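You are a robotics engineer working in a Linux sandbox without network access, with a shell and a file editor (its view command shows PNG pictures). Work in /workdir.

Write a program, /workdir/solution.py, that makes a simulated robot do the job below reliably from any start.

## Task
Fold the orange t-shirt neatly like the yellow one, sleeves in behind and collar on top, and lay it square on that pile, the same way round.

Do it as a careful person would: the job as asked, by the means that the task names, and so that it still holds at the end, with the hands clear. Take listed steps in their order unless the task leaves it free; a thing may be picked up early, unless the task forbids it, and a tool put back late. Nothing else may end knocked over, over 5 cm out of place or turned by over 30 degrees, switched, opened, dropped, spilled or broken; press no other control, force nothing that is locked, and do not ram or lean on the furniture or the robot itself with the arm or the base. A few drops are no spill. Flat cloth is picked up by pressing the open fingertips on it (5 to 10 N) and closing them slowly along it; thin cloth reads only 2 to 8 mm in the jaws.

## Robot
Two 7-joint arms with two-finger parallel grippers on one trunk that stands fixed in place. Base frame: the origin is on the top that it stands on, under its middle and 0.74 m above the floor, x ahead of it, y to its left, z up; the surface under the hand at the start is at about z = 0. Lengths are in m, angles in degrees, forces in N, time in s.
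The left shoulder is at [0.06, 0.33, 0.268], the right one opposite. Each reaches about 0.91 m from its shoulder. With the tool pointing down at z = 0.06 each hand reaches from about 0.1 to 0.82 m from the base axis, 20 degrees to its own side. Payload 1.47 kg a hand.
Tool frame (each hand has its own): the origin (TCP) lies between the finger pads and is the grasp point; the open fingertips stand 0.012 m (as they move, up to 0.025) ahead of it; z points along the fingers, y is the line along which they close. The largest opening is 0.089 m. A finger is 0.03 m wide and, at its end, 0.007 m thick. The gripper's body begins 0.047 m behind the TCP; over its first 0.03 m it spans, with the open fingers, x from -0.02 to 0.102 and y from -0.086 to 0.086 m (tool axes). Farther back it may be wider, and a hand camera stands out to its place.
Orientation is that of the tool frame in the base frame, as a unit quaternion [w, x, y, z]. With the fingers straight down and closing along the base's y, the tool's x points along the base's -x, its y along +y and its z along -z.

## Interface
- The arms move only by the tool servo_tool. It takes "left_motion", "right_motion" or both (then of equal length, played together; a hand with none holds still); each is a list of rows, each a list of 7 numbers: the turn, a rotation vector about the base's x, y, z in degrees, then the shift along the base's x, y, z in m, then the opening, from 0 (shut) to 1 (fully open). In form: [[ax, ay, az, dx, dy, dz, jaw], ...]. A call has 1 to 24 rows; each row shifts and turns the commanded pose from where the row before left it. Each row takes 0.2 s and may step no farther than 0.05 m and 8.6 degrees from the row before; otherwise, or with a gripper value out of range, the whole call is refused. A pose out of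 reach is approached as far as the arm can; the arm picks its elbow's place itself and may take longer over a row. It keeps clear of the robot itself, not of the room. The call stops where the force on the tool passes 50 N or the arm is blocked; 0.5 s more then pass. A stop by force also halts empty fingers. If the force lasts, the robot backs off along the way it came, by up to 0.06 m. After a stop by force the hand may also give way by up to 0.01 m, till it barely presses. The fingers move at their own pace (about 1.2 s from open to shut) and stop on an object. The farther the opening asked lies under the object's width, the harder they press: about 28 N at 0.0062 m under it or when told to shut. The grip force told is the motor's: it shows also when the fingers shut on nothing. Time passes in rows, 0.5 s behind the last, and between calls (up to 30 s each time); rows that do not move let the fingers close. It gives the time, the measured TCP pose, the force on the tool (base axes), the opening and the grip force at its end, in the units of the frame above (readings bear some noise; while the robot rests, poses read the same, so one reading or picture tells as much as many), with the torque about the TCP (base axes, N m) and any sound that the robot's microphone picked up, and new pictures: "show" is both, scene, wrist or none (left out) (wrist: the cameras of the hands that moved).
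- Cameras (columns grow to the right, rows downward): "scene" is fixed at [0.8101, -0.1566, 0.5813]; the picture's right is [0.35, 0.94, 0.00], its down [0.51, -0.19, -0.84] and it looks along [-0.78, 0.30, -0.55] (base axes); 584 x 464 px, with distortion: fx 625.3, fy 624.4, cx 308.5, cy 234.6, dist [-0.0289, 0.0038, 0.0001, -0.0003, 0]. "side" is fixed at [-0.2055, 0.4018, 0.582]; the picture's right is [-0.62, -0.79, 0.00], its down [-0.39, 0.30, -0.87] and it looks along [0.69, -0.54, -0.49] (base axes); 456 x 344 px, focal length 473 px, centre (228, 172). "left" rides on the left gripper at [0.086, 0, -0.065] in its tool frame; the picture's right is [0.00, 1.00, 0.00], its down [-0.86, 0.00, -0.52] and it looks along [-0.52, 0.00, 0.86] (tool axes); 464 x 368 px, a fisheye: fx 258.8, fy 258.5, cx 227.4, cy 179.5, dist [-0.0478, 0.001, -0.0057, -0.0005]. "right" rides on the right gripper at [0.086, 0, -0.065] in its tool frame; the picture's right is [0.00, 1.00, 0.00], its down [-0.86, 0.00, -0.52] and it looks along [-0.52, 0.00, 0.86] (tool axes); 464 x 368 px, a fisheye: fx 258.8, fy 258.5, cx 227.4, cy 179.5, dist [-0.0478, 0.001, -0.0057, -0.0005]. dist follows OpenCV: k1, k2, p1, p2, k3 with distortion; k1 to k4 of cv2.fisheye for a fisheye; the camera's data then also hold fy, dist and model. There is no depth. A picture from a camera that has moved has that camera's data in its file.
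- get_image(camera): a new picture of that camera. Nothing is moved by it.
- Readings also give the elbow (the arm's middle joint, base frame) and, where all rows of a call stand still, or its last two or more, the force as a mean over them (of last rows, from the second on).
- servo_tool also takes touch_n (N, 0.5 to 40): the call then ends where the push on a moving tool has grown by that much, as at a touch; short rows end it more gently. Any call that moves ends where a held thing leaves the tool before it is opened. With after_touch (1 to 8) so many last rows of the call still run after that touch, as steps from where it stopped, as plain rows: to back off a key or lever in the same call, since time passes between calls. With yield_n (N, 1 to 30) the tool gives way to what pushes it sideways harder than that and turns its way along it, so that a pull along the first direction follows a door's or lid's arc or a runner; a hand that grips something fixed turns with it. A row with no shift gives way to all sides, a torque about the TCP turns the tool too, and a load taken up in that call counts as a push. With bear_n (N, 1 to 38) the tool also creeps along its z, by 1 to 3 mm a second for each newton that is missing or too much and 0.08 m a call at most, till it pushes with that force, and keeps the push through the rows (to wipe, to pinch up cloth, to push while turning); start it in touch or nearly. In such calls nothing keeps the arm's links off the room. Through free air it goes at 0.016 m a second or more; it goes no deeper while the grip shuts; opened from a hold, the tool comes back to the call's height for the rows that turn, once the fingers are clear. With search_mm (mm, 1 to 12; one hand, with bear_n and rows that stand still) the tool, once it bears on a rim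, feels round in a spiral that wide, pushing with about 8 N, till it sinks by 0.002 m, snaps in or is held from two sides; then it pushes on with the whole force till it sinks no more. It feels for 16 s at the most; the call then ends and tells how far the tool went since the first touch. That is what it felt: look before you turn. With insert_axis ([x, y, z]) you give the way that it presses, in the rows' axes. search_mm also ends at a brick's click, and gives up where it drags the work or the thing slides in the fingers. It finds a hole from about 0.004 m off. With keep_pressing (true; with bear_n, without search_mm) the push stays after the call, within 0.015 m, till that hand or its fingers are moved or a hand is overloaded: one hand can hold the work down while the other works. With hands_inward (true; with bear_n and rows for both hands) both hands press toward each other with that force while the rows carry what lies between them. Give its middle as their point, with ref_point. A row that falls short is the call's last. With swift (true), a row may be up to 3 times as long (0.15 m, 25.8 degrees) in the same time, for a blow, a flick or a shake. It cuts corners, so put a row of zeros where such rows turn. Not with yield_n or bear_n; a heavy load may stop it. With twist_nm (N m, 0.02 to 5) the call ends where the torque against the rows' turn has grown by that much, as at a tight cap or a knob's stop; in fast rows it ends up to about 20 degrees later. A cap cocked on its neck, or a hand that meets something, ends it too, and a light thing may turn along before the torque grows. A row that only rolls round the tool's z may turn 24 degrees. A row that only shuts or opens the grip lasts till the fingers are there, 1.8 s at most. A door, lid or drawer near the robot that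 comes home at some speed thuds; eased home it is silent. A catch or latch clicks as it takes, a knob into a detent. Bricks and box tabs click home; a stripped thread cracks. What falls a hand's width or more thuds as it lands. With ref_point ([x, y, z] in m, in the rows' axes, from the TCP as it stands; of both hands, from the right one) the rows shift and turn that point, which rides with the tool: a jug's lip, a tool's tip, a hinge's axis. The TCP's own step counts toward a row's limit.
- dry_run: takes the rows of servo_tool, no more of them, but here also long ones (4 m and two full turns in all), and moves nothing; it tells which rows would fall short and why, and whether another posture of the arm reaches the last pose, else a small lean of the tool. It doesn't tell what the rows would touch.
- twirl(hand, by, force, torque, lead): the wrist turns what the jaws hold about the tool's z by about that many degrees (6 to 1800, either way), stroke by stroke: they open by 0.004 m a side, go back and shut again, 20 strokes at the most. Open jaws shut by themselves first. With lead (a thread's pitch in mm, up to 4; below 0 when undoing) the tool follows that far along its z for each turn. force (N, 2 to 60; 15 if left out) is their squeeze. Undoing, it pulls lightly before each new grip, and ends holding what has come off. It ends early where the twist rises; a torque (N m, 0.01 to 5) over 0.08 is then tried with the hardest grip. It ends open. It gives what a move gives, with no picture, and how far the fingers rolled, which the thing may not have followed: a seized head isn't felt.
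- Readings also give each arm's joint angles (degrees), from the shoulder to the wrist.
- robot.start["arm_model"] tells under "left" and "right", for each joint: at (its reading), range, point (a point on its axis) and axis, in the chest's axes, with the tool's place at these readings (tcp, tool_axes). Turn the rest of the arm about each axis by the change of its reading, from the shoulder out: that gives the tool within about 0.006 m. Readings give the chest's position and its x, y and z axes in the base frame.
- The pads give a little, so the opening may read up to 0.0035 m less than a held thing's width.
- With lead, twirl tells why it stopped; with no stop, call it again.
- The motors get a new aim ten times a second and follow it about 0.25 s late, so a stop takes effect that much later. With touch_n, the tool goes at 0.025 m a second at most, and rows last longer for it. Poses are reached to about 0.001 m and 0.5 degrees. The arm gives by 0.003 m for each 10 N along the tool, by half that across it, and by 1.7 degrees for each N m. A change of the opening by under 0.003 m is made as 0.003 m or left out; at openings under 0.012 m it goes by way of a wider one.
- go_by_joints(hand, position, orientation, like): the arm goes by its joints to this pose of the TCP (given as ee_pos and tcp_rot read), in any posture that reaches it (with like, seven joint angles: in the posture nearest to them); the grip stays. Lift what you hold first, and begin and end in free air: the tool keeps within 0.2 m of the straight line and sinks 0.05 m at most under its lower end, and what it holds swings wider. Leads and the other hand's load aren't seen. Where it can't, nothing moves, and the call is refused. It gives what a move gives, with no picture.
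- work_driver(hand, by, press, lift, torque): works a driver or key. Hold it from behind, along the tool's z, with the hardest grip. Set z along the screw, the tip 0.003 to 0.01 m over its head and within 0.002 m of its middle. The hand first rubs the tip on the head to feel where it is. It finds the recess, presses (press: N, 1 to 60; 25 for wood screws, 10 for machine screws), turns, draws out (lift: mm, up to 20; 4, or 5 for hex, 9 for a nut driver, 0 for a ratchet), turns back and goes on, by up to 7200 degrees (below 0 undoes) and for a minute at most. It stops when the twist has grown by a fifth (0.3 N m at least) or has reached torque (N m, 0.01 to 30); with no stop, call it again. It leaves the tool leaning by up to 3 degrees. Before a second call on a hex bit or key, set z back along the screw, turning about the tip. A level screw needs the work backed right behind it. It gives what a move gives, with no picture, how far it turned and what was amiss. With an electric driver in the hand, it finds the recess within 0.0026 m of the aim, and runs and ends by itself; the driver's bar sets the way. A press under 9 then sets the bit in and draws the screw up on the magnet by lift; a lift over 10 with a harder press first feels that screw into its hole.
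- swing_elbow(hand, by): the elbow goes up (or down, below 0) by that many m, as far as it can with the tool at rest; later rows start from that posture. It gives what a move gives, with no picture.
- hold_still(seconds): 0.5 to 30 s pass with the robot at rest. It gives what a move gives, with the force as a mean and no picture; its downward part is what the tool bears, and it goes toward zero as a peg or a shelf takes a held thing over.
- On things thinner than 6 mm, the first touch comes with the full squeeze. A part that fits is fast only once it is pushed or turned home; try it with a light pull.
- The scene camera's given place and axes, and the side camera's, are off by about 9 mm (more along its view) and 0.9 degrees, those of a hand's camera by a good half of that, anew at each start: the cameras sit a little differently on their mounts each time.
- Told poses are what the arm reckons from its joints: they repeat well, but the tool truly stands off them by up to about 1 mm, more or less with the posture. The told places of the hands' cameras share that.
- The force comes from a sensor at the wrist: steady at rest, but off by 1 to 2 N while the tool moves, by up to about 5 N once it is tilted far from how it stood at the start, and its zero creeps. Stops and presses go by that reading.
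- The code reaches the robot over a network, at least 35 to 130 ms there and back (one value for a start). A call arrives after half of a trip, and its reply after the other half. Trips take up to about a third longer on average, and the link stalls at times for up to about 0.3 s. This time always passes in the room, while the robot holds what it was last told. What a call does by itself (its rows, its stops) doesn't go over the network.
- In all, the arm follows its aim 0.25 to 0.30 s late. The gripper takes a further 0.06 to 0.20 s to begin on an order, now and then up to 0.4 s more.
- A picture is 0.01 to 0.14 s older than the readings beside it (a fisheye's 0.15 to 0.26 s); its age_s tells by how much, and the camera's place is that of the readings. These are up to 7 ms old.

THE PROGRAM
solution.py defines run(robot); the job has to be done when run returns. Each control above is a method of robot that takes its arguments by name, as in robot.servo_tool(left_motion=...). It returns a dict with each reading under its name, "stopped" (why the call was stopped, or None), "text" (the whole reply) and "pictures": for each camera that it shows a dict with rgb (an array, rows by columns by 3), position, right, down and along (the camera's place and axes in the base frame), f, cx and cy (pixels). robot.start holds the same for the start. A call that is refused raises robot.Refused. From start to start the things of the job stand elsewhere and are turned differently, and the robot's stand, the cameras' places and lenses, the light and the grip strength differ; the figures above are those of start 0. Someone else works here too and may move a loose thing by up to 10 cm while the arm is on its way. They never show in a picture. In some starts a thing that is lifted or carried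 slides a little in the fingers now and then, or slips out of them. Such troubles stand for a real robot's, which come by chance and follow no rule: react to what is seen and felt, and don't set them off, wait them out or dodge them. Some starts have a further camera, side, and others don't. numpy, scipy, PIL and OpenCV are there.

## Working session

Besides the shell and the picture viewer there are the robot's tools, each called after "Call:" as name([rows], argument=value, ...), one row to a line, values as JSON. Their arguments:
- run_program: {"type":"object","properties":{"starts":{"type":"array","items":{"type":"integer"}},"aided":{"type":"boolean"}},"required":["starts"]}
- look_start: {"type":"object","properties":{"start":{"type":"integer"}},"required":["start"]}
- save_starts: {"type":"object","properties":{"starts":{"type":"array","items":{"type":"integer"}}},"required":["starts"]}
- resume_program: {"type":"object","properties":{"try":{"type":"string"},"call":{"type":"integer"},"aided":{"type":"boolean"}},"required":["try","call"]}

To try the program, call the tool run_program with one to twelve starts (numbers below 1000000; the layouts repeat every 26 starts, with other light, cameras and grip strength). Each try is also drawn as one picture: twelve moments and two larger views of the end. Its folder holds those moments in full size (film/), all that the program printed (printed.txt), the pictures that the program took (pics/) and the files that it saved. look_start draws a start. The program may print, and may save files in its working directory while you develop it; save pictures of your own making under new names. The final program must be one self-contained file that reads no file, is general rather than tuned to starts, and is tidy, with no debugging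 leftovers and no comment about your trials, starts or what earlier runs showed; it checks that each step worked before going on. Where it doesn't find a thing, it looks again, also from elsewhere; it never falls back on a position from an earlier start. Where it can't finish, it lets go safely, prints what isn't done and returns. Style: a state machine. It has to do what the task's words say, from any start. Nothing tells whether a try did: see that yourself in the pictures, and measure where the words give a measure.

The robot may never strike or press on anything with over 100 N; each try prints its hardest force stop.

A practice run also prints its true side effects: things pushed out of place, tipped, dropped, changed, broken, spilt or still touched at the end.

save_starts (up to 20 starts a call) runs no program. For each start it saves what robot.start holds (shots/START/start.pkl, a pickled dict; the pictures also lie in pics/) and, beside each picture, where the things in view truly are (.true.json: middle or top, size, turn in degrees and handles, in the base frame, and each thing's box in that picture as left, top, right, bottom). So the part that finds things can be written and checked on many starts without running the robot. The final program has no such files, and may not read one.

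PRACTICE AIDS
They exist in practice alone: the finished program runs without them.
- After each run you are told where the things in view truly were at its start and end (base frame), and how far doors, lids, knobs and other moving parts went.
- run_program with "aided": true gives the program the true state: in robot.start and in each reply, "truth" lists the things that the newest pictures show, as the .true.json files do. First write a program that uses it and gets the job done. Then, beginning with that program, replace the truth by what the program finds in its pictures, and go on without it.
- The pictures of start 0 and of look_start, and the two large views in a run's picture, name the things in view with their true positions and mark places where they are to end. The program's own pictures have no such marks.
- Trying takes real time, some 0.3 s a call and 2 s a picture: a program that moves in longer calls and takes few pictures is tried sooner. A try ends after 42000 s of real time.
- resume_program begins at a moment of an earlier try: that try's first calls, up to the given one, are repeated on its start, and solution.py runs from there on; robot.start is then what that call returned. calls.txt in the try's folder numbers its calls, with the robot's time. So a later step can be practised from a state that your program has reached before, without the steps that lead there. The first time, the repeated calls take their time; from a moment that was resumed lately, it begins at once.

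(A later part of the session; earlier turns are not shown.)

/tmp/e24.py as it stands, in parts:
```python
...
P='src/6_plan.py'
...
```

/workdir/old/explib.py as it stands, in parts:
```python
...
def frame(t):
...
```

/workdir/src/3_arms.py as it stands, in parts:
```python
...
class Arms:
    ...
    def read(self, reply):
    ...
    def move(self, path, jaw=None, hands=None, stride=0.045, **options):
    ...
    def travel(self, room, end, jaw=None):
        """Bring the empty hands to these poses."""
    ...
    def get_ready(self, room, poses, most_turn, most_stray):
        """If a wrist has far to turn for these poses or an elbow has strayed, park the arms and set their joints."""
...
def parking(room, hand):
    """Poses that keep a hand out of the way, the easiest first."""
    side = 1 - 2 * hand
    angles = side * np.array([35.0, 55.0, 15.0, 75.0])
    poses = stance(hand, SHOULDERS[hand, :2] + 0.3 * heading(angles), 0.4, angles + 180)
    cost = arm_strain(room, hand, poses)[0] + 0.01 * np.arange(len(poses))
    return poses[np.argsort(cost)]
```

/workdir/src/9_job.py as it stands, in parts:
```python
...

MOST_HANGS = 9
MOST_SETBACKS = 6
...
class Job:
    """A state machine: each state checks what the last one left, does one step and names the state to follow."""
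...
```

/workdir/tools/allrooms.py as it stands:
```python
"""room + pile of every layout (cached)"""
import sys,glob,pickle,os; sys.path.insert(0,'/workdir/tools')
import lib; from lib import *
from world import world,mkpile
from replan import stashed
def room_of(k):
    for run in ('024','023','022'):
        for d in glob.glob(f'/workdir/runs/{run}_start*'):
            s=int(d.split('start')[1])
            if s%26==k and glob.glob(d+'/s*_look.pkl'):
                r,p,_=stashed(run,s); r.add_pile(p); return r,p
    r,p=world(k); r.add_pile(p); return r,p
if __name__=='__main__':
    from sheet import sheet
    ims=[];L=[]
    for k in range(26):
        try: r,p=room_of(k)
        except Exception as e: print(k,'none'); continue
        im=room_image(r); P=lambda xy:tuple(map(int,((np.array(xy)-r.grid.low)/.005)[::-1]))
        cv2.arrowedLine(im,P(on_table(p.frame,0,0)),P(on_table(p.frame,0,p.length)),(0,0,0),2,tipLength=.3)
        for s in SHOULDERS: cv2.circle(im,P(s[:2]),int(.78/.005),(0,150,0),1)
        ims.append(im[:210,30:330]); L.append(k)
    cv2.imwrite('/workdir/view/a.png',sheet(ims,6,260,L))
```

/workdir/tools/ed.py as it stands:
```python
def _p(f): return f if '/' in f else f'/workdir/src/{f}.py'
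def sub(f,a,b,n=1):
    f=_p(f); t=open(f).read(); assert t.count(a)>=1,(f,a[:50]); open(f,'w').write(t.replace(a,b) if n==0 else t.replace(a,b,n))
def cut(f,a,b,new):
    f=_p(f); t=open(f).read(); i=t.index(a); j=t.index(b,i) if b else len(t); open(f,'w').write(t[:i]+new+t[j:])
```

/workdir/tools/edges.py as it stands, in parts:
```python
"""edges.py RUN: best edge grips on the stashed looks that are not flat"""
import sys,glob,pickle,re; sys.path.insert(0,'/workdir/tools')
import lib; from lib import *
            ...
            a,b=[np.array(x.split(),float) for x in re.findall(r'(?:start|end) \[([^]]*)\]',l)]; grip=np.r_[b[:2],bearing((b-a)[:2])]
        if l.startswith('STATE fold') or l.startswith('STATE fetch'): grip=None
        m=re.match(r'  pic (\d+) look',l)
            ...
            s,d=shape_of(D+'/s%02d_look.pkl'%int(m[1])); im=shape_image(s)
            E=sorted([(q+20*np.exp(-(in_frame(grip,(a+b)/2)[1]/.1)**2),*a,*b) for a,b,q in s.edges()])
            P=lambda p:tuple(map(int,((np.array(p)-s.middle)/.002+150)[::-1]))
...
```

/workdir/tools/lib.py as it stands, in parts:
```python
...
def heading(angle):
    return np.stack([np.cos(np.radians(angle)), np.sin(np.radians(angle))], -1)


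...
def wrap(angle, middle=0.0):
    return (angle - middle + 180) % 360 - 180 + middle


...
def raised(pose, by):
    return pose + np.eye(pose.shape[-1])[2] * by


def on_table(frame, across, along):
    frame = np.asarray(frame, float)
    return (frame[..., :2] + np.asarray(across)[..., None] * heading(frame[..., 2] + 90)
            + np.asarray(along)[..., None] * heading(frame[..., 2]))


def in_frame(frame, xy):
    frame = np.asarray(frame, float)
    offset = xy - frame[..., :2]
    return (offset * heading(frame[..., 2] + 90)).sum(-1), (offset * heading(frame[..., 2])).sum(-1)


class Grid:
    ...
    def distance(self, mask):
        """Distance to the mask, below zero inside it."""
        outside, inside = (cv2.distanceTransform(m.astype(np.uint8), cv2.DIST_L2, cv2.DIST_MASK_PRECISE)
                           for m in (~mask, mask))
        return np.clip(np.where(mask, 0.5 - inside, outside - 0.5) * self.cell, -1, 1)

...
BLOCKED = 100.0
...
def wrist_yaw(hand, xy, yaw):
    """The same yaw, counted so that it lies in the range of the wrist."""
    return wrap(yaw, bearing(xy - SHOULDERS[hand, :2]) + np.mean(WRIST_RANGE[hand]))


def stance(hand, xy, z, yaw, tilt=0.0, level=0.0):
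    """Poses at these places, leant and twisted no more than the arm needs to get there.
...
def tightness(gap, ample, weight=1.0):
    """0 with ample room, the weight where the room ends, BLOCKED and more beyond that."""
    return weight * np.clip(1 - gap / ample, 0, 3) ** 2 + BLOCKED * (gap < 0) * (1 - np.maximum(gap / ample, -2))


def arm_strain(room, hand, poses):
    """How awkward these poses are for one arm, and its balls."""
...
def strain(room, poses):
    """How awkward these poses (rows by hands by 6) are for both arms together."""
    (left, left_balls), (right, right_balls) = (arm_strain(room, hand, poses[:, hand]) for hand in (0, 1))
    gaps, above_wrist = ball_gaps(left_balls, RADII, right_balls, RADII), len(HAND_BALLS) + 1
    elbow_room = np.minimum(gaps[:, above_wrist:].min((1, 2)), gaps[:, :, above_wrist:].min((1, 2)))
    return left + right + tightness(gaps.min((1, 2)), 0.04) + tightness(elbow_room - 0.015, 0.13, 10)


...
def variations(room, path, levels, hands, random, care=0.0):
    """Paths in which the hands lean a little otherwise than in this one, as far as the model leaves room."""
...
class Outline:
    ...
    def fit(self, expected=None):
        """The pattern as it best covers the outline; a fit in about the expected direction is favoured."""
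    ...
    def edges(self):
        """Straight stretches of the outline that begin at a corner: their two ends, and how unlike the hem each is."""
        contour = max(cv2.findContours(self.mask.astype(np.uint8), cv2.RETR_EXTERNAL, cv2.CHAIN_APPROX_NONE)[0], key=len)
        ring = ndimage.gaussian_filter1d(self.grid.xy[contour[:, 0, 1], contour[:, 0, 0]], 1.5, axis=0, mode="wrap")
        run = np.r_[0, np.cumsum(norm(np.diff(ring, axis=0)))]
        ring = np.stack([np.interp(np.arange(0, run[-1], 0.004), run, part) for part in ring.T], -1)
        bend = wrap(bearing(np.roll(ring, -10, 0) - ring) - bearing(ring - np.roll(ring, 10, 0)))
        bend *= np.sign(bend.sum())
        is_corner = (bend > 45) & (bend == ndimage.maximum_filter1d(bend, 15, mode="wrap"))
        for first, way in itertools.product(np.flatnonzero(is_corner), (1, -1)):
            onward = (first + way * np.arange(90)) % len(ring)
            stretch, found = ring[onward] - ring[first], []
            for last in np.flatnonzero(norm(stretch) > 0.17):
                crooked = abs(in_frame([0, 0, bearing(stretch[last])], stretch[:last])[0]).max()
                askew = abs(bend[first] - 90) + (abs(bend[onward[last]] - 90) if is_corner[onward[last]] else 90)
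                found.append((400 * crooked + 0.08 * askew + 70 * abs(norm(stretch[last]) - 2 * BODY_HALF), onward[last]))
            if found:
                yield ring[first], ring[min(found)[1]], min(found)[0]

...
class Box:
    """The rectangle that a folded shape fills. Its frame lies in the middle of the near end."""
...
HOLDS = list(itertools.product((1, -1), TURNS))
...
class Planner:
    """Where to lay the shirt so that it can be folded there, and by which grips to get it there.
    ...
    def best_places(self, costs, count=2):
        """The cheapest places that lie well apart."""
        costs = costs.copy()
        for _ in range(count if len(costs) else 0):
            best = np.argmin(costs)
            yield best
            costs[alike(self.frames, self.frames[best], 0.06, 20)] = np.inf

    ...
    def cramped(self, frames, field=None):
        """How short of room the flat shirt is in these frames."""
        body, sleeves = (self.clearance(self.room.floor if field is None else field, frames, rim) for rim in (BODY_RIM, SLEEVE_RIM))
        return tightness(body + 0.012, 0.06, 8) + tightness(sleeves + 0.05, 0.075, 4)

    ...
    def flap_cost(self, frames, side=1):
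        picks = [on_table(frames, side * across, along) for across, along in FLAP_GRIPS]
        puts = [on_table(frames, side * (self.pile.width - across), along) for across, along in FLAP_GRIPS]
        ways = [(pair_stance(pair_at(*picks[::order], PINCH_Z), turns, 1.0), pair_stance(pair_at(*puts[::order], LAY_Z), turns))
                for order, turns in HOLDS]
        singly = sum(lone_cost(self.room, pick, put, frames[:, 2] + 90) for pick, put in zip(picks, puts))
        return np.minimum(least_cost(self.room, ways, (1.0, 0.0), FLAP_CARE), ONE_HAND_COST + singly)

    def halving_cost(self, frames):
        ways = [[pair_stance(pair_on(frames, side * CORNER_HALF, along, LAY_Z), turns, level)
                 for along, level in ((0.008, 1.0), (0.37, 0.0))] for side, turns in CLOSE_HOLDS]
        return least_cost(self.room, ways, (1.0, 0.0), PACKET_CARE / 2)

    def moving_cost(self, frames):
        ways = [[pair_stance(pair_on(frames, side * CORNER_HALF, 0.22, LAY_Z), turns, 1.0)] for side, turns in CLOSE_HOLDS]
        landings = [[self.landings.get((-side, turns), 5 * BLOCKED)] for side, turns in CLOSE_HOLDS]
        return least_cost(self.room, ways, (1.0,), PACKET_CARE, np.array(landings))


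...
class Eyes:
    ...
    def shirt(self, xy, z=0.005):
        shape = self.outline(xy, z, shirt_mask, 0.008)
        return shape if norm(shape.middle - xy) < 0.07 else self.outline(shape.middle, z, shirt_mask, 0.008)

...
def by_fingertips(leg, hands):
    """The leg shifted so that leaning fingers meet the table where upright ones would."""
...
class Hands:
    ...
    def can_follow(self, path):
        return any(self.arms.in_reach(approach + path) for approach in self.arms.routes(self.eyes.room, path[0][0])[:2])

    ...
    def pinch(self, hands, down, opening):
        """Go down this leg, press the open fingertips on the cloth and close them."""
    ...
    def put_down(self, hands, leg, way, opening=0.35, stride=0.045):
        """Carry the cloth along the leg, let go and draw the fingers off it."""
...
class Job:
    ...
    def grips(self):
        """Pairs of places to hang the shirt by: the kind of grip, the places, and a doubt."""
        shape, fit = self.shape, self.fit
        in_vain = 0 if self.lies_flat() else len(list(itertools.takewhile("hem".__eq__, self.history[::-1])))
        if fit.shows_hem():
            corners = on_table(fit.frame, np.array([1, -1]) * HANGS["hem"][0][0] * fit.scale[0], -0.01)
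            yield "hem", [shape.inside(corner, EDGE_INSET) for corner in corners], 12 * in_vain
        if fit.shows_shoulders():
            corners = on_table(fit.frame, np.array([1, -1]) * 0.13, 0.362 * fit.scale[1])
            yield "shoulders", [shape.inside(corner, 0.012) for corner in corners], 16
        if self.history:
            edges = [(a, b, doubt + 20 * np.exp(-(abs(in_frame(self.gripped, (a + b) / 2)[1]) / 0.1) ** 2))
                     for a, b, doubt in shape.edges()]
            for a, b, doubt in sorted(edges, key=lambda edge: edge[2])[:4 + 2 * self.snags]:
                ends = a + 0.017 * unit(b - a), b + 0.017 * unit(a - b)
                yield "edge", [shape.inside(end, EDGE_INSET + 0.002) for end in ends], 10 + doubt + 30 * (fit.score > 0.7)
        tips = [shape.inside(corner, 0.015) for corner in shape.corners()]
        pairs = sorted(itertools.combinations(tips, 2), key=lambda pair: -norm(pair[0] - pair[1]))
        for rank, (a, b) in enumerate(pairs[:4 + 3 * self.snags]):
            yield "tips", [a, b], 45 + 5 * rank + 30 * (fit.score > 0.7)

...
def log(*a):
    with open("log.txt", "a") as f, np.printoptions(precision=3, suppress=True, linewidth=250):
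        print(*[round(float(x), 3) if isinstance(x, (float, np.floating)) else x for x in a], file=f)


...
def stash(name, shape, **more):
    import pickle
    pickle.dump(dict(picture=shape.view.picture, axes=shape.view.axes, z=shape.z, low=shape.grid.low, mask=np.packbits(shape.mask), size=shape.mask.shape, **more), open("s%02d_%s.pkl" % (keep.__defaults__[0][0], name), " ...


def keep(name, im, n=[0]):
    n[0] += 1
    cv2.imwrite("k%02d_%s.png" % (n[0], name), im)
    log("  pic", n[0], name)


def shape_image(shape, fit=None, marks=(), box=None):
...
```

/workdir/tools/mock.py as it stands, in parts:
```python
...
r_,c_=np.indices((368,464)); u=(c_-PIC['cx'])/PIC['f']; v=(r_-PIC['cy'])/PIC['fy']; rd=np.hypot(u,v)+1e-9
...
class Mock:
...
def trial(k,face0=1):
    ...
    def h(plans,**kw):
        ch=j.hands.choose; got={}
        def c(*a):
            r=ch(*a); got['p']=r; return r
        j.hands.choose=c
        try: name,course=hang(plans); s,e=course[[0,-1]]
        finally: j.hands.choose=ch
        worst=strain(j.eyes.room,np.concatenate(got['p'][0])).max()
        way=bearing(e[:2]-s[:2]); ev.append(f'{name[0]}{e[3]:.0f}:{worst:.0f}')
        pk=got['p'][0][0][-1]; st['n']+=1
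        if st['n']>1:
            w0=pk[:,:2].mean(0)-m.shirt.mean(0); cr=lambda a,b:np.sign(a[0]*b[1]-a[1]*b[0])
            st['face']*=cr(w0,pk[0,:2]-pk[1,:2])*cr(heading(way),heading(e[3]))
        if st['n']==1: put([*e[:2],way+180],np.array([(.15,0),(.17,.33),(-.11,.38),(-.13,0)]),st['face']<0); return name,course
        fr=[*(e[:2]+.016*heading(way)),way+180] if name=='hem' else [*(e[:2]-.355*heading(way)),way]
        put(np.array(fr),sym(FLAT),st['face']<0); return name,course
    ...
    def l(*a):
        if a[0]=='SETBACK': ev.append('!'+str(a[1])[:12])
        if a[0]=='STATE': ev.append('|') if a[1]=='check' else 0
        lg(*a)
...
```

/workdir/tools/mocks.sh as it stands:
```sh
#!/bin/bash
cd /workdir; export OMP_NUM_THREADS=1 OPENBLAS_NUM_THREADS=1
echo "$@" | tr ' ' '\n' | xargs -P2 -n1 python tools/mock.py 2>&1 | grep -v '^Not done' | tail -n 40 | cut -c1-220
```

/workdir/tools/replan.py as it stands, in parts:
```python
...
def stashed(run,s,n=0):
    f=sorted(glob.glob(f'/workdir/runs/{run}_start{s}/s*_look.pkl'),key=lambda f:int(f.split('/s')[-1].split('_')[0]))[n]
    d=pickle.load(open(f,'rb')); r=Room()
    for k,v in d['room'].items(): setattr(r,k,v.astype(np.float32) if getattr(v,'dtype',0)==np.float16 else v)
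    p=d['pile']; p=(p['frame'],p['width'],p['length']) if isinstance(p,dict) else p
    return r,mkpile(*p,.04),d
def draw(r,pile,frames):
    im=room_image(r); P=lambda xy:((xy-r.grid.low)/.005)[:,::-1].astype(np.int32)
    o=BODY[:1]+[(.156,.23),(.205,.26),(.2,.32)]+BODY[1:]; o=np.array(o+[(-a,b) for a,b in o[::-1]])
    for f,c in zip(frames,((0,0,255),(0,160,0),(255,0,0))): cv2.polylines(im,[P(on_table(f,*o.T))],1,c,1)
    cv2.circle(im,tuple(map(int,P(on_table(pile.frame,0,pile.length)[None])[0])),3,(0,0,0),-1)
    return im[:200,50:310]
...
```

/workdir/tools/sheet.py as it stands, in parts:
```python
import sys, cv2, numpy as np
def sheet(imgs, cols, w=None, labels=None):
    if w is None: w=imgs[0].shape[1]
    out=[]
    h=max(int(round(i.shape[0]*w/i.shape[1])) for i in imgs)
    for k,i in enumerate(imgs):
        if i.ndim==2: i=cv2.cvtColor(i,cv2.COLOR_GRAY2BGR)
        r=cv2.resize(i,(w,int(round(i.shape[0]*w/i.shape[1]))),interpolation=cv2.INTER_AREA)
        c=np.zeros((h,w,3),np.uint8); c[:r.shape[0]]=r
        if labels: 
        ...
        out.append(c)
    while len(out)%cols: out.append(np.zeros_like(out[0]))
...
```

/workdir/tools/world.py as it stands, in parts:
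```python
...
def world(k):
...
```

View /workdir/view/a.png

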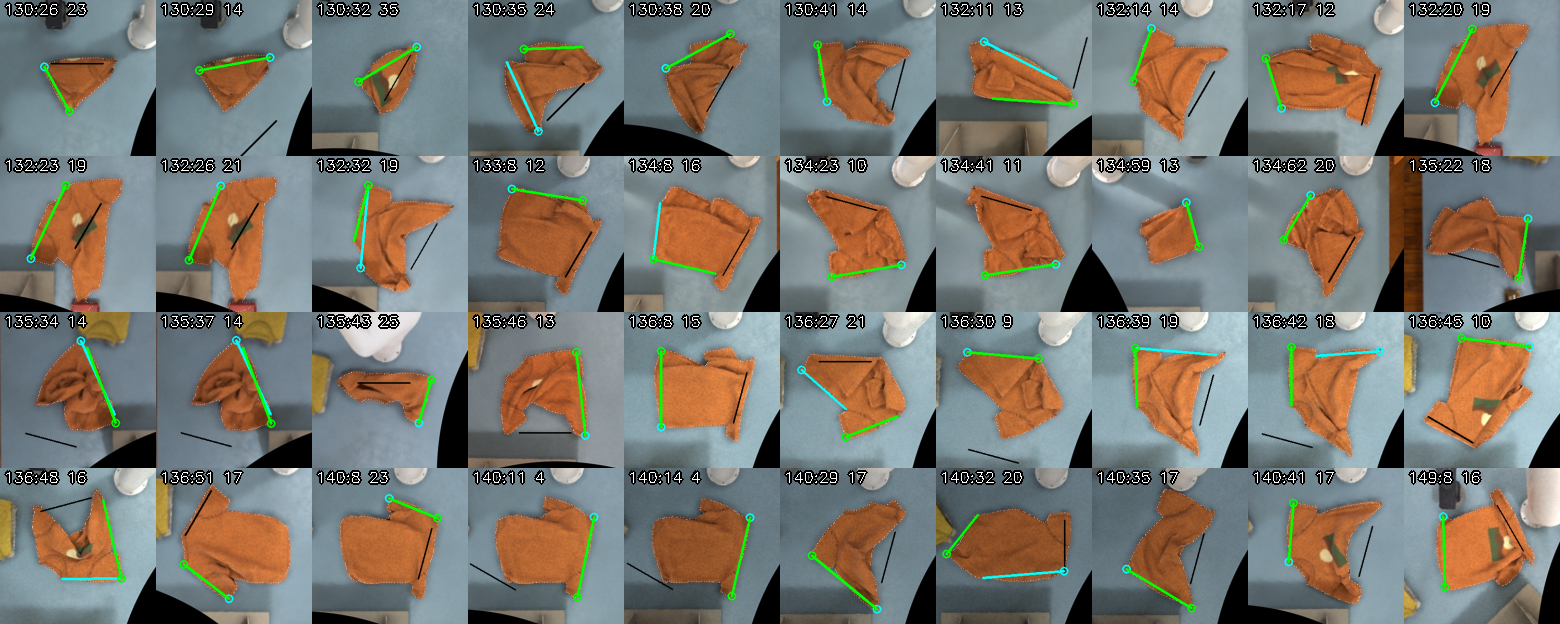

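```bash
cd /workdir; cat > /tmp/e.py <<'E'
import sys; sys.path.insert(0,'/workdir/tools')
from ed import *
sub('5_shirt','(bend > 45)','(bend > 35)')
sub('5_shirt','400 * crooked + 0.08 * askew','220 * crooked + 0.06 * askew')
sub('9_job','''            edges = [(a, b, doubt + 20 * np.exp(-(abs(in_frame(self.gripped, (a + b) / 2)[1]) / 0.1) ** 2))
                     for a, b, doubt in shape.edges()]''','''            edges = [(a, b, doubt + 60 * max(0.35 + in_frame(self.gripped, (a + b) / 2)[1], 0)) for a, b, doubt in shape.edges()]''')
sub('9_job','10 + doubt + 30 * (fit.score > 0.7)','5 + doubt + 30 * (fit.score > 0.7)')
sub('9_job','45 + 5 * rank','50 + 5 * rank')
sub('/workdir/tools/edges.py','q+20*np.exp(-(in_frame(grip,(a+b)/2)[1]/.1)**2)','q+60*max(.35+in_frame(grip,(a+b)/2)[1],0)')
sub('/workdir/tools/edges.py',"if l.startswith('STATE fold') or l.startswith('STATE fetch'): grip=None","if l.startswith('STATE fold') or l.startswith('STATE fetch') or l.startswith('SETB'): grip=None")
sub('/workdir/tools/mock.py',"if name=='hem' else","if name in('hem','edge') else")
sub('/workdir/tools/world.py',"    T={}","    T={}")
sub('/workdir/tools/replan.py',"    p=d['pile'];","    if 'bare' not in d['room']: r.bare=np.where(r.floor<r.low-1e-3,r.floor,r.grid.distance((r.floor<0)&(r.low>0))).astype(np.float32)\n    p=d['pile'];")
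E
python /tmp/e.py; python tools/build.py lib; python tools/edges.py 024; tools/mocks.sh 1 1u 14 14u 19 19u 21 21u 22 22u 5 5u
```

```text
1 -1 48s sim 244 t30:2 e75:2 h195:3 h105:1 h105:1 h105:1
1 1 57s sim 394 t30:2 e75:2 h15:9 f:0 1 1 h:6 !the arms can t30:1 h15:10 h15:9
14 1 48s sim 250 t15:2 e105:2 !no free way  h60:2 h60:0 h60:0 h60:0
14 -1 52s sim 272 t15:2 e105:2 !no free way  h210:3 h105:2 h60:2 h60:0
19 1 124s sim 550 t30:3 e30:3 h30:7 f:2 f:2 !a shirt does h:8 p:8/0.3 | t30:3 h30:7 f:2 f:2 !a shirt does h:104 p:8/0.3 |
19 -1 124s sim 500 t30:3 h30:3 f:2 f:2 !a shirt does h:7 p:8/0.3 | t30:3 h30:7 f:2 f:2 !a shirt does h:8 p:8/0.3 |
21 1 57s sim 213 t105:2 e105:2 s105:2 e105:2 s120:2 e105:1
21 -1 71s sim 389 t105:2 h105:2 f:3 f:6 h:2 p:123/0.2 | t105:2 e105:2 s120:2 e105:1
22 1 35s sim 244 t105:2 h60:1 h60:1 h75:1 h60:1 h75:2
22 -1 44s sim 239 t105:2 e60:1 h75:2 h75:2 h75:2 h75:2
5 1 117s sim 520 t90:1 h90:3 f:3 1 1 h:3 p:2/0.0 | t90:1 h180:2 t60:4 f:1 1 1 h:2 p:2/0.1 |
5 -1 116s sim 433 t90:1 e90:7 h180:2 t60:4 f:1 1 1 h:2 p:2/0.1 | t90:1 h180:2
```

View /workdir/view/a.png

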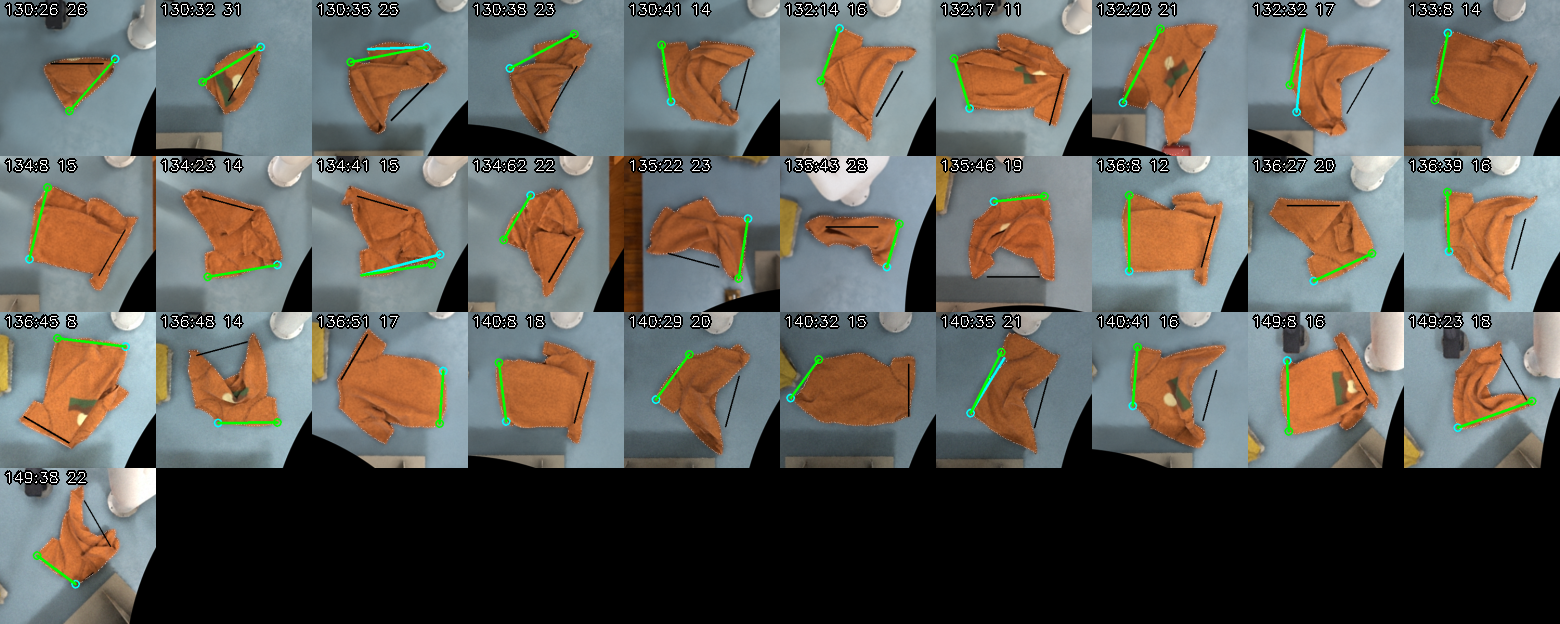

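```bash
cd /workdir; cat > tools/counts.py <<'E'
"""counts.py layouts: how many places pass each of the planner's steps"""
import sys; sys.path.insert(0,'/workdir/tools')
import lib; from lib import *
from allrooms import room_of
from replan import draw
from sheet import sheet
def one(k):
    r,pile=room_of(k); p=Planner(r,pile); F=p.frames; F0=p.cramped(F)<100; G=F[F0]
    lay=np.min([p.lay['hem',a,b] for a,b in HOLDS],0)[F0]<100; pick=np.min(list(p.pick.values()),0)[F0]<100
    fl=(p.flap_cost(G)<100)&(p.flap_cost(G,-1)<100); ha=p.halving_cost(G)<100; mv=p.moving_cost(G)<100
    dirs=lambda m:{int(a):int(n) for a,n in zip(*np.unique(G[m,2],return_counts=True))}
    print(k,'frames',len(F),'flat',F0.sum(),'lay',lay.sum(),'+flap',(lay&fl).sum(),dirs(lay&fl),'+halve',(lay&fl&ha).sum(),'+move',(lay&fl&ha&mv).sum(),dirs(lay&fl&ha&mv),
      'onward',[(int((p.onward[f]<100).sum()),round(p.onward[f].min())) for f in (1,-1)],'land',{k:round(v) for k,v in p.landings.items() if v<100},flush=True)
    tot=np.min([p.lay['hem',a,b] for a,b in HOLDS],0)+p.fold
    return draw(r,pile,F[list(p.best_places(tot,3))])
if __name__=='__main__':
    from multiprocessing import Pool
    K=[int(a) for a in sys.argv[1:]]
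    with Pool(2) as P: ims=P.map(one,K,1)
    cv2.imwrite('/workdir/view/a.png',sheet(ims,6,260,K))
E
OMP_NUM_THREADS=1 OPENBLAS_NUM_THREADS=1 python tools/counts.py 1 21 22 14 19 5 11 20 15 10 17 7 | sort -n
```

```text
1 frames 2000 flat 874 lay 132 +flap 15 {0: 3, 105: 2, 120: 3, 285: 7} +halve 6 +move 0 {} onward [(0, 138), (0, 138)] land {(1, (1, 1)): 1, (1, (1, 2)): 0, (1, (0, 2)): 2, (-1, (0, 0)): 0, (-1, (-1, 0)): 0, (-1, (-1, 1)): 2}
5 frames 2000 flat 1819 lay 469 +flap 129 {0: 32, 15: 11, 45: 3, 60: 5, 135: 3, 150: 2, 165: 2, 180: 10, 195: 11, 240: 4, 315: 2, 330: 18, 345: 26} +halve 98 +move 14 {165: 1, 180: 7, 195: 2, 240: 4} onward [(1042, 43), (1042, 43)] land {(1, (1, 0)): 4, (1, (1, 1)): 0, (1, (0, 0)): 4}
7 frames 2000 flat 2000 lay 1268 +flap 849 {0: 54, 15: 43, 30: 37, 45: 48, 60: 36, 75: 38, 90: 50, 105: 47, 120: 33, 135: 23, 150: 25, 165: 30, 180: 43, 195: 29, 210: 20, 225: 11, 240: 15, 255: 29, 270: 33, 285: 30, 300: 30, 315: 41, 330: 51, 345: 53} +halve 798 +move 651 {0: 52, 15: 39, 30: 30, 45: 45, 60: 31, 75: 35, 90: 48, 105: 39, 120: 27, 135: 23, 225: 11, 240: 13, 255: 26, 270: 31, 285: 28, 300: 30, 315: 41, 330: 49, 345: 53} onward [(1504, 14), (1504, 14)] land {(-1, (1, 0)): 0, (-1, (1, 1)): 0, (-1, (1, 2)): 29, (-1, (0, 0)): 0, (-1, (0, 2)): 29, (-1, (-1, 0)): 36, (-1, (-1, 2)): 64}
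10 frames 2000 flat 1978 lay 487 +flap 212 {0: 40, 15: 17, 30: 7, 45: 2, 60: 7, 75: 4, 90: 1, 150: 6, 165: 5, 180: 4, 195: 3, 210: 2, 225: 4, 240: 12, 255: 18, 270: 7, 285: 1, 300: 3, 315: 12, 330: 24, 345: 33} +halve 161 +move 55 {60: 4, 75: 4, 150: 6, 165: 5, 180: 4, 210: 2, 225: 4, 240: 3, 255: 13, 270: 7, 300: 1, 315: 2} onward [(993, 34), (993, 34)] land {(1, (1, 0)): 12, (1, (1, 1)): 13, (1, (0, 0)): 0, (1, (-1, 0)): 1, (1, (-1, 1)): 1}
11 frames 2000 flat 1743 lay 369 +flap 131 {0: 34, 15: 18, 30: 1, 60: 2, 150: 1, 180: 14, 195: 11, 225: 4, 285: 3, 300: 1, 330: 13, 345: 29} +halve 105 +move 18 {150: 1, 180: 11, 195: 2, 225: 1, 285: 3} onward [(1082, 39), (1082, 40)] land {(1, (1, 0)): 4, (1, (1, 1)): 0, (1, (0, 0)): 5}
14 frames 2000 flat 73 lay 13 +flap 1 {285: 1} +halve 0 +move 0 {} onward [(0, 178), (0, 177)] land {(1, (1, 0)): 14, (1, (1, 1)): 14, (1, (0, 0)): 0, (1, (-1, 0)): 0, (1, (-1, 1)): 1, (-1, (1, 1)): 2, (-1, (1, 2)): 2, (-1, (0, 2)): 4}
15 frames 2000 flat 1978 lay 502 +flap 267 {0: 49, 15: 29, 30: 7, 45: 2, 165: 20, 180: 28, 195: 17, 225: 8, 240: 4, 255: 6, 270: 3, 285: 2, 300: 2, 315: 16, 330: 32, 345: 42} +halve 194 +move 46 {45: 1, 165: 17, 180: 17, 195: 4, 225: 2, 270: 3, 285: 2} onward [(1077, 30), (1077, 30)] land {(1, (1, 0)): 1, (1, (1, 1)): 0, (1, (0, 0)): 1}
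17 frames 2000 flat 1872 lay 409 +flap 168 {0: 28, 15: 13, 30: 1, 45: 1, 60: 6, 75: 3, 90: 1, 150: 4, 165: 4, 180: 4, 195: 3, 210: 1, 225: 3, 240: 7, 255: 17, 270: 7, 300: 3, 315: 10, 330: 19, 345: 33} +halve 120 +move 44 {60: 3, 75: 3, 150: 4, 165: 3, 180: 4, 210: 1, 225: 3, 240: 3, 255: 11, 270: 7, 300: 1, 315: 1} onward [(999, 38), (999, 38)] land {(1, (1, 0)): 7, (1, (1, 1)): 8, (1, (0, 0)): 0, (1, (-1, 0)): 2, (1, (-1, 1)): 2}
19 frames 2000 flat 263 lay 109 +flap 23 {60: 1, 75: 1, 270: 1, 285: 7, 300: 12, 315: 1} +halve 21 +move 21 {60: 1, 75: 1, 270: 1, 285: 5, 300: 12, 315: 1} onward [(1077, 40), (1077, 40)] land {(1, (1, 0)): 10, (1, (1, 1)): 10, (1, (0, 0)): 0, (1, (-1, 0)): 1, (1, (-1, 1)): 1}
20 frames 2000 flat 2000 lay 624 +flap 339 {0: 31, 15: 25, 30: 24, 45: 15, 60: 13, 75: 4, 90: 6, 105: 2, 165: 10, 180: 15, 195: 11, 210: 4, 225: 9, 240: 16, 255: 27, 270: 11, 285: 2, 300: 14, 315: 27, 330: 31, 345: 42} +halve 266 +move 111 {45: 4, 60: 10, 75: 4, 90: 5, 105: 2, 165: 10, 180: 8, 195: 6, 210: 4, 225: 7, 240: 9, 255: 21, 270: 10, 285: 2, 300: 4, 315: 5} onward [(1063, 27), (1063, 27)] land {(1, (1, 0)): 2, (1, (1, 1)): 3, (1, (0, 0)): 0}
21 frames 2000 flat 1679 lay 198 +flap 38 {15: 5, 30: 1, 300: 2, 315: 8, 330: 15, 345: 7} +halve 0 +move 0 {} onward [(0, 164), (0, 161)] land {(1, (1, 1)): 1, (1, (1, 2)): 0, (1, (0, 2)): 6}
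22 frames 2000 flat 1259 lay 85 +flap 43 {285: 13, 300: 8, 315: 8, 330: 8, 345: 6} +halve 0 +move 0 {} onward [(0, 175), (0, 177)] land {(1, (1, 1)): 0, (1, (1, 2)): 0, (1, (0, 2)): 4}
```

View /workdir/view/a.png

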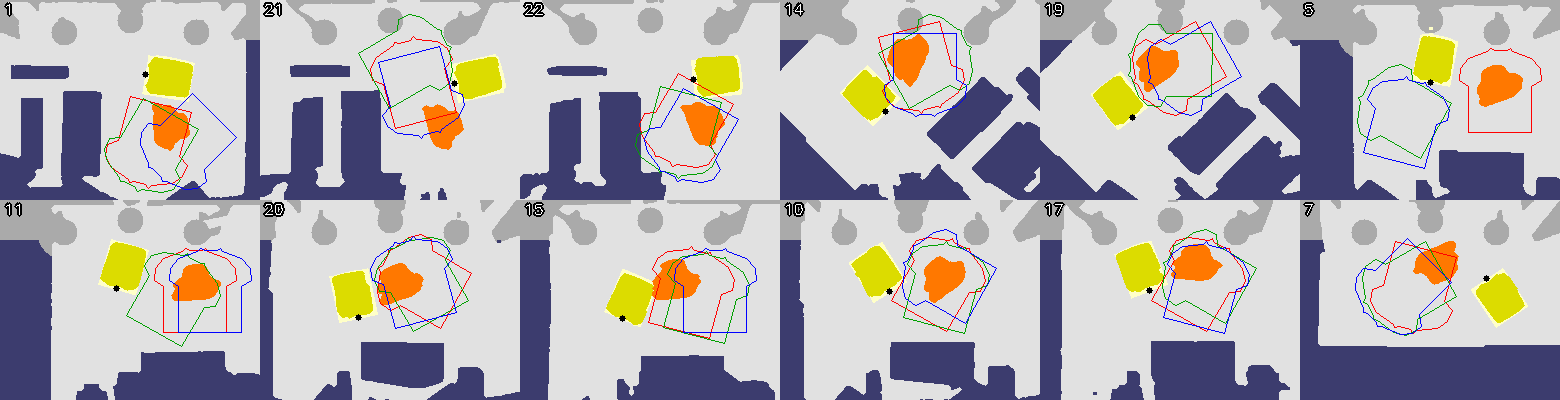

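```bash
cd /workdir
cat > /tmp/x25.py <<'E'


import os
START = int(os.getcwd().split("start")[-1]) if "start" in os.getcwd() else 156
IDX = [0, 2, 3, 7, 8, 9, 12, 13, 16, 18, 24, 25].index(START % 26)


def slide_legs(room, frames, grips, z, closings):
    best = []
    for hands in ([(0, 1), (1, 0)] if len(grips) == 2 else [(0,), (1,)]):
        per = {}
        for hand, grip in zip(hands, grips):
            xy = on_table(frames, *grip); opts = []
            for c in closings:
                yaw = frames[:, 2] + c; m = len(xy) // 2
                yaw = yaw + wrist_yaw(hand, xy[m], yaw[m]) - yaw[m]
                p = stance(hand, xy, z, yaw, 0.0, 1.0)
                opts.append((arm_strain(room, hand, p)[0].max() + np.ptp(p[:, 3] - yaw), p))
            per[hand] = [o for o in sorted(opts, key=lambda o: o[0])[:3]]
        for hand in (0, 1):
            per.setdefault(hand, [(0, np.tile(a, (len(frames), 1))) for a in parking(room, hand)[:2]])
        for (c0, l), (c1, r) in itertools.product(per[0], per[1]):
            leg = np.stack([l, r], 1)
            best.append((strain(room, leg).max() + c0 + c1, leg, tuple(sorted(hands))))
    return min(best, key=lambda b: b[0])


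def course_of(frame, length, turn, shift, trailer):
    t = np.linspace(0, 1, 9)
    if trailer:
        d = frame[2] + turn * t
        tail = on_table(frame, 0, 0.65 * length) - np.r_[[[0, 0]], np.cumsum(heading((d[1:] + d[:-1]) / 2) * trailer / 8, 0)]
        return np.c_[tail - 0.65 * length * heading(d), d]
    d = frame[2] + turn * t
    return np.c_[on_table(frame, 0, length / 2) + np.outer(t, shift) - length / 2 * heading(d), d]


def do_slide(job, box, name, how, back=None):
    room, arms, H, L = job.eyes.room, job.arms, job.hands, box.length
    strip = name == "strip"
    grips = {"press2": [(0, 0.2 * L), (0, 0.8 * L)], "pinch2": [(0, 0.008), (0, L - 0.012)], "pinch1": [(0, 0.008 if strip else 0.016)],
             "press1": [(0, L / 2)], "pull1": [(0, 0.035)]}[how]
    closings = (0, 180) if how in ("press2", "pull1") else (90, 270) if "pinch" in how else np.arange(0, 360, 45)
    if back is not None:
        cands = [course_of(box.frame, L, wrap(back[2] - box.frame[2]), on_table(back, 0, L / 2) - box.middle, 0)]
    elif how in ("pinch1", "pull1"):
        cands = [course_of(box.frame, L, s * (15 if strip else 45), 0, d) for s in (1, -1) for d in (0.12, 0.07)]
    else:
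        cands = [course_of(box.frame, L, s * (30 if strip else 60), 0.06 * heading(a), 0) for s in (1, -1) for a in range(0, 360, 45)]
    rim = np.array([(s * 0.09, a) for s in (1, -1) for a in np.linspace(0, L, 7)])
    opts = []
    for fr in cands:
        clear = room.grid.read(room.floor, on_table(fr[:, None], *rim.T)).min()
        c, leg, hands = slide_legs(room, fr, grips, 0.034, closings)
        opts.append((c + tightness(clear + 0.005, 0.03), leg, hands, fr))
    for c, leg, hands, fr in sorted(opts, key=lambda o: o[0])[:4]:
        leg = by_fingertips(leg, hands); down = np.array([leg[0], leg[0]]); down[0, list(hands), 2] += 0.05; down[1, list(hands), 2] -= 0.002
        arms.get_ready(room, down[0], 45, 0.09)
        if c < BLOCKED and H.can_follow([down, leg]):
            break
    else:
        log("slide none", name, how); return None
    way = (leg[-1] - leg[0])[hands[0], :2]
    if "pinch" in how:
        H.pinch(hands, down, 0.4 if strip else 0.55)
        H.put_down(hands, leg[1:] + np.eye(6)[2] * 0.003 * np.isin((0, 1), hands)[:, None], 1e-3 * way, stride=0.012)
    else:
        arms.travel(room, down[0], jaw=1.0)
        arms.move([down], hands=hands, stride=0.01, touch_n=2)
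        force = 2.5 if IDX % 2 else 5
        arms.grip(hands, (1, 1, 1), bear_n=force)
        leg = leg + (arms.poses - leg[0])
        arms.move([leg], hands=hands, stride=0.012, bear_n=force)
        arms.move([raised(arms.poses, 0.06)[None]], hands=hands, stride=0.02)
    shape = job.eyes.shirt(on_table(fr[-1], 0, L / 2), 0.01)
    new = Box(shape, fr[-1, 2])
    log("slid", name, how, "err", np.array(in_frame(fr[-1], new.frame[:2])), wrap(new.frame[2] - fr[-1, 2]), "was", box.width, box.length, box.fill, "now", new.width, new.length, new.fill, new.proud)
    keep("slid" + name, shape_image(shape, box=new)); stash("slid" + name, shape, frame=new.frame)
    return new


_halve, _stack, _check, _inspect = Job.halve, Job.stack, Job.check, Job.inspect


def experiment(job, name, frame, along, how):
    shape = job.eyes.shirt(on_table(frame, 0, along), 0.01)
    box = Box(shape, frame[2])
    keep("pre" + name, shape_image(shape, box=box)); stash("pre" + name, shape, frame=box.frame)
    new = do_slide(job, box, name, how)
    if new is not None and how not in ("pinch1", "pull1"):
        new = do_slide(job, new, name, how, box.frame) or new
    return box.frame if new is None else new.frame


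def halve(self):
    if not getattr(self, "x1", 0):
        self.x1 = 1
        self.fit.frame = experiment(self, "strip", self.fit.frame, 0.21, ("press2", "pinch2", "pinch1")[IDX % 3])
    return _halve(self)


def stack(self):
    if not getattr(self, "x2", 0):
        self.x2 = 1
        self.crease = experiment(self, "packet", self.crease, 0.11, ("press1", "pull1", "pinch1")[IDX // 4])
    return _stack(self)


def check(self):
    _check(self)
    self.hangs = MOST_HANGS - 5
    return self.inspect


def inspect(self):
    state = _inspect(self)
    return None if getattr(self, "x2", 0) and state == self.fold_side else state


Job.halve, Job.stack, Job.check, Job.inspect = halve, stack, check, inspect
E
sed -i 's/^MOST_HANGS = 9/MOST_HANGS = 7/' src/9_job.py; python tools/build.py lib /tmp/x25.py; cat tools/build.py | head -30; tools/mocks.sh 0 3 | cut -c1-300; grep -h '^sli' /tmp/mock/0/log.txt | cut -c1-120
```

```text
import glob,sys,re
final='final' in sys.argv
extra=[a for a in sys.argv[1:] if a.endswith('.py')]
parts=sorted(glob.glob('/workdir/src/[1-9]*.py'))
txt=''.join(open(p).read() for p in parts)
if final:
    txt=''.join(l for l in txt.splitlines(True) if '#DEV' not in l)
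else:
    txt+=open('/workdir/src/0_dev.py').read()+''.join(open(e).read() for e in extra)
open('/workdir/'+('solution.py' if 'lib' not in sys.argv else 'tools/lib.py'),'w').write(txt)
compile(txt,'solution','exec')
0 1 37s sim 317 t105:0 h135:1 f:1 f:1 h:1 p:1/0.0 | t150:1
3 1 44s sim 344 t150:1 h-15:2 f:1 f:2 h:2 p:1/0.0 | t150:2
slid strip press2 err [-0.005  0.029] -15.0 was 0.188 0.411 0.995 now 0.184 0.4 1.045 [0.019 0.05  0.023 0.048]
slid strip press2 err [-0. -0.] 0.0 was 0.184 0.4 1.045 now 0.188 0.411 0.995 [0.009 0.002 0.001 0.001]
slid packet press1 err [-0.084 -0.001] 15.0 was 0.189 0.21 0.994 now 0.208 0.182 1.044 [0.024 0.023 0.025 0.02 ]
slid packet press1 err [-0. -0.] 0.0 was 0.208 0.182 1.044 now 0.189 0.21 0.994 [0.011 0.002 0.    0.001]
```

```bash
cd /workdir; python tools/build.py lib; python tools/build.py /tmp/x25.py; cp /tmp/x25.py old/
```

```text
(no output)
```

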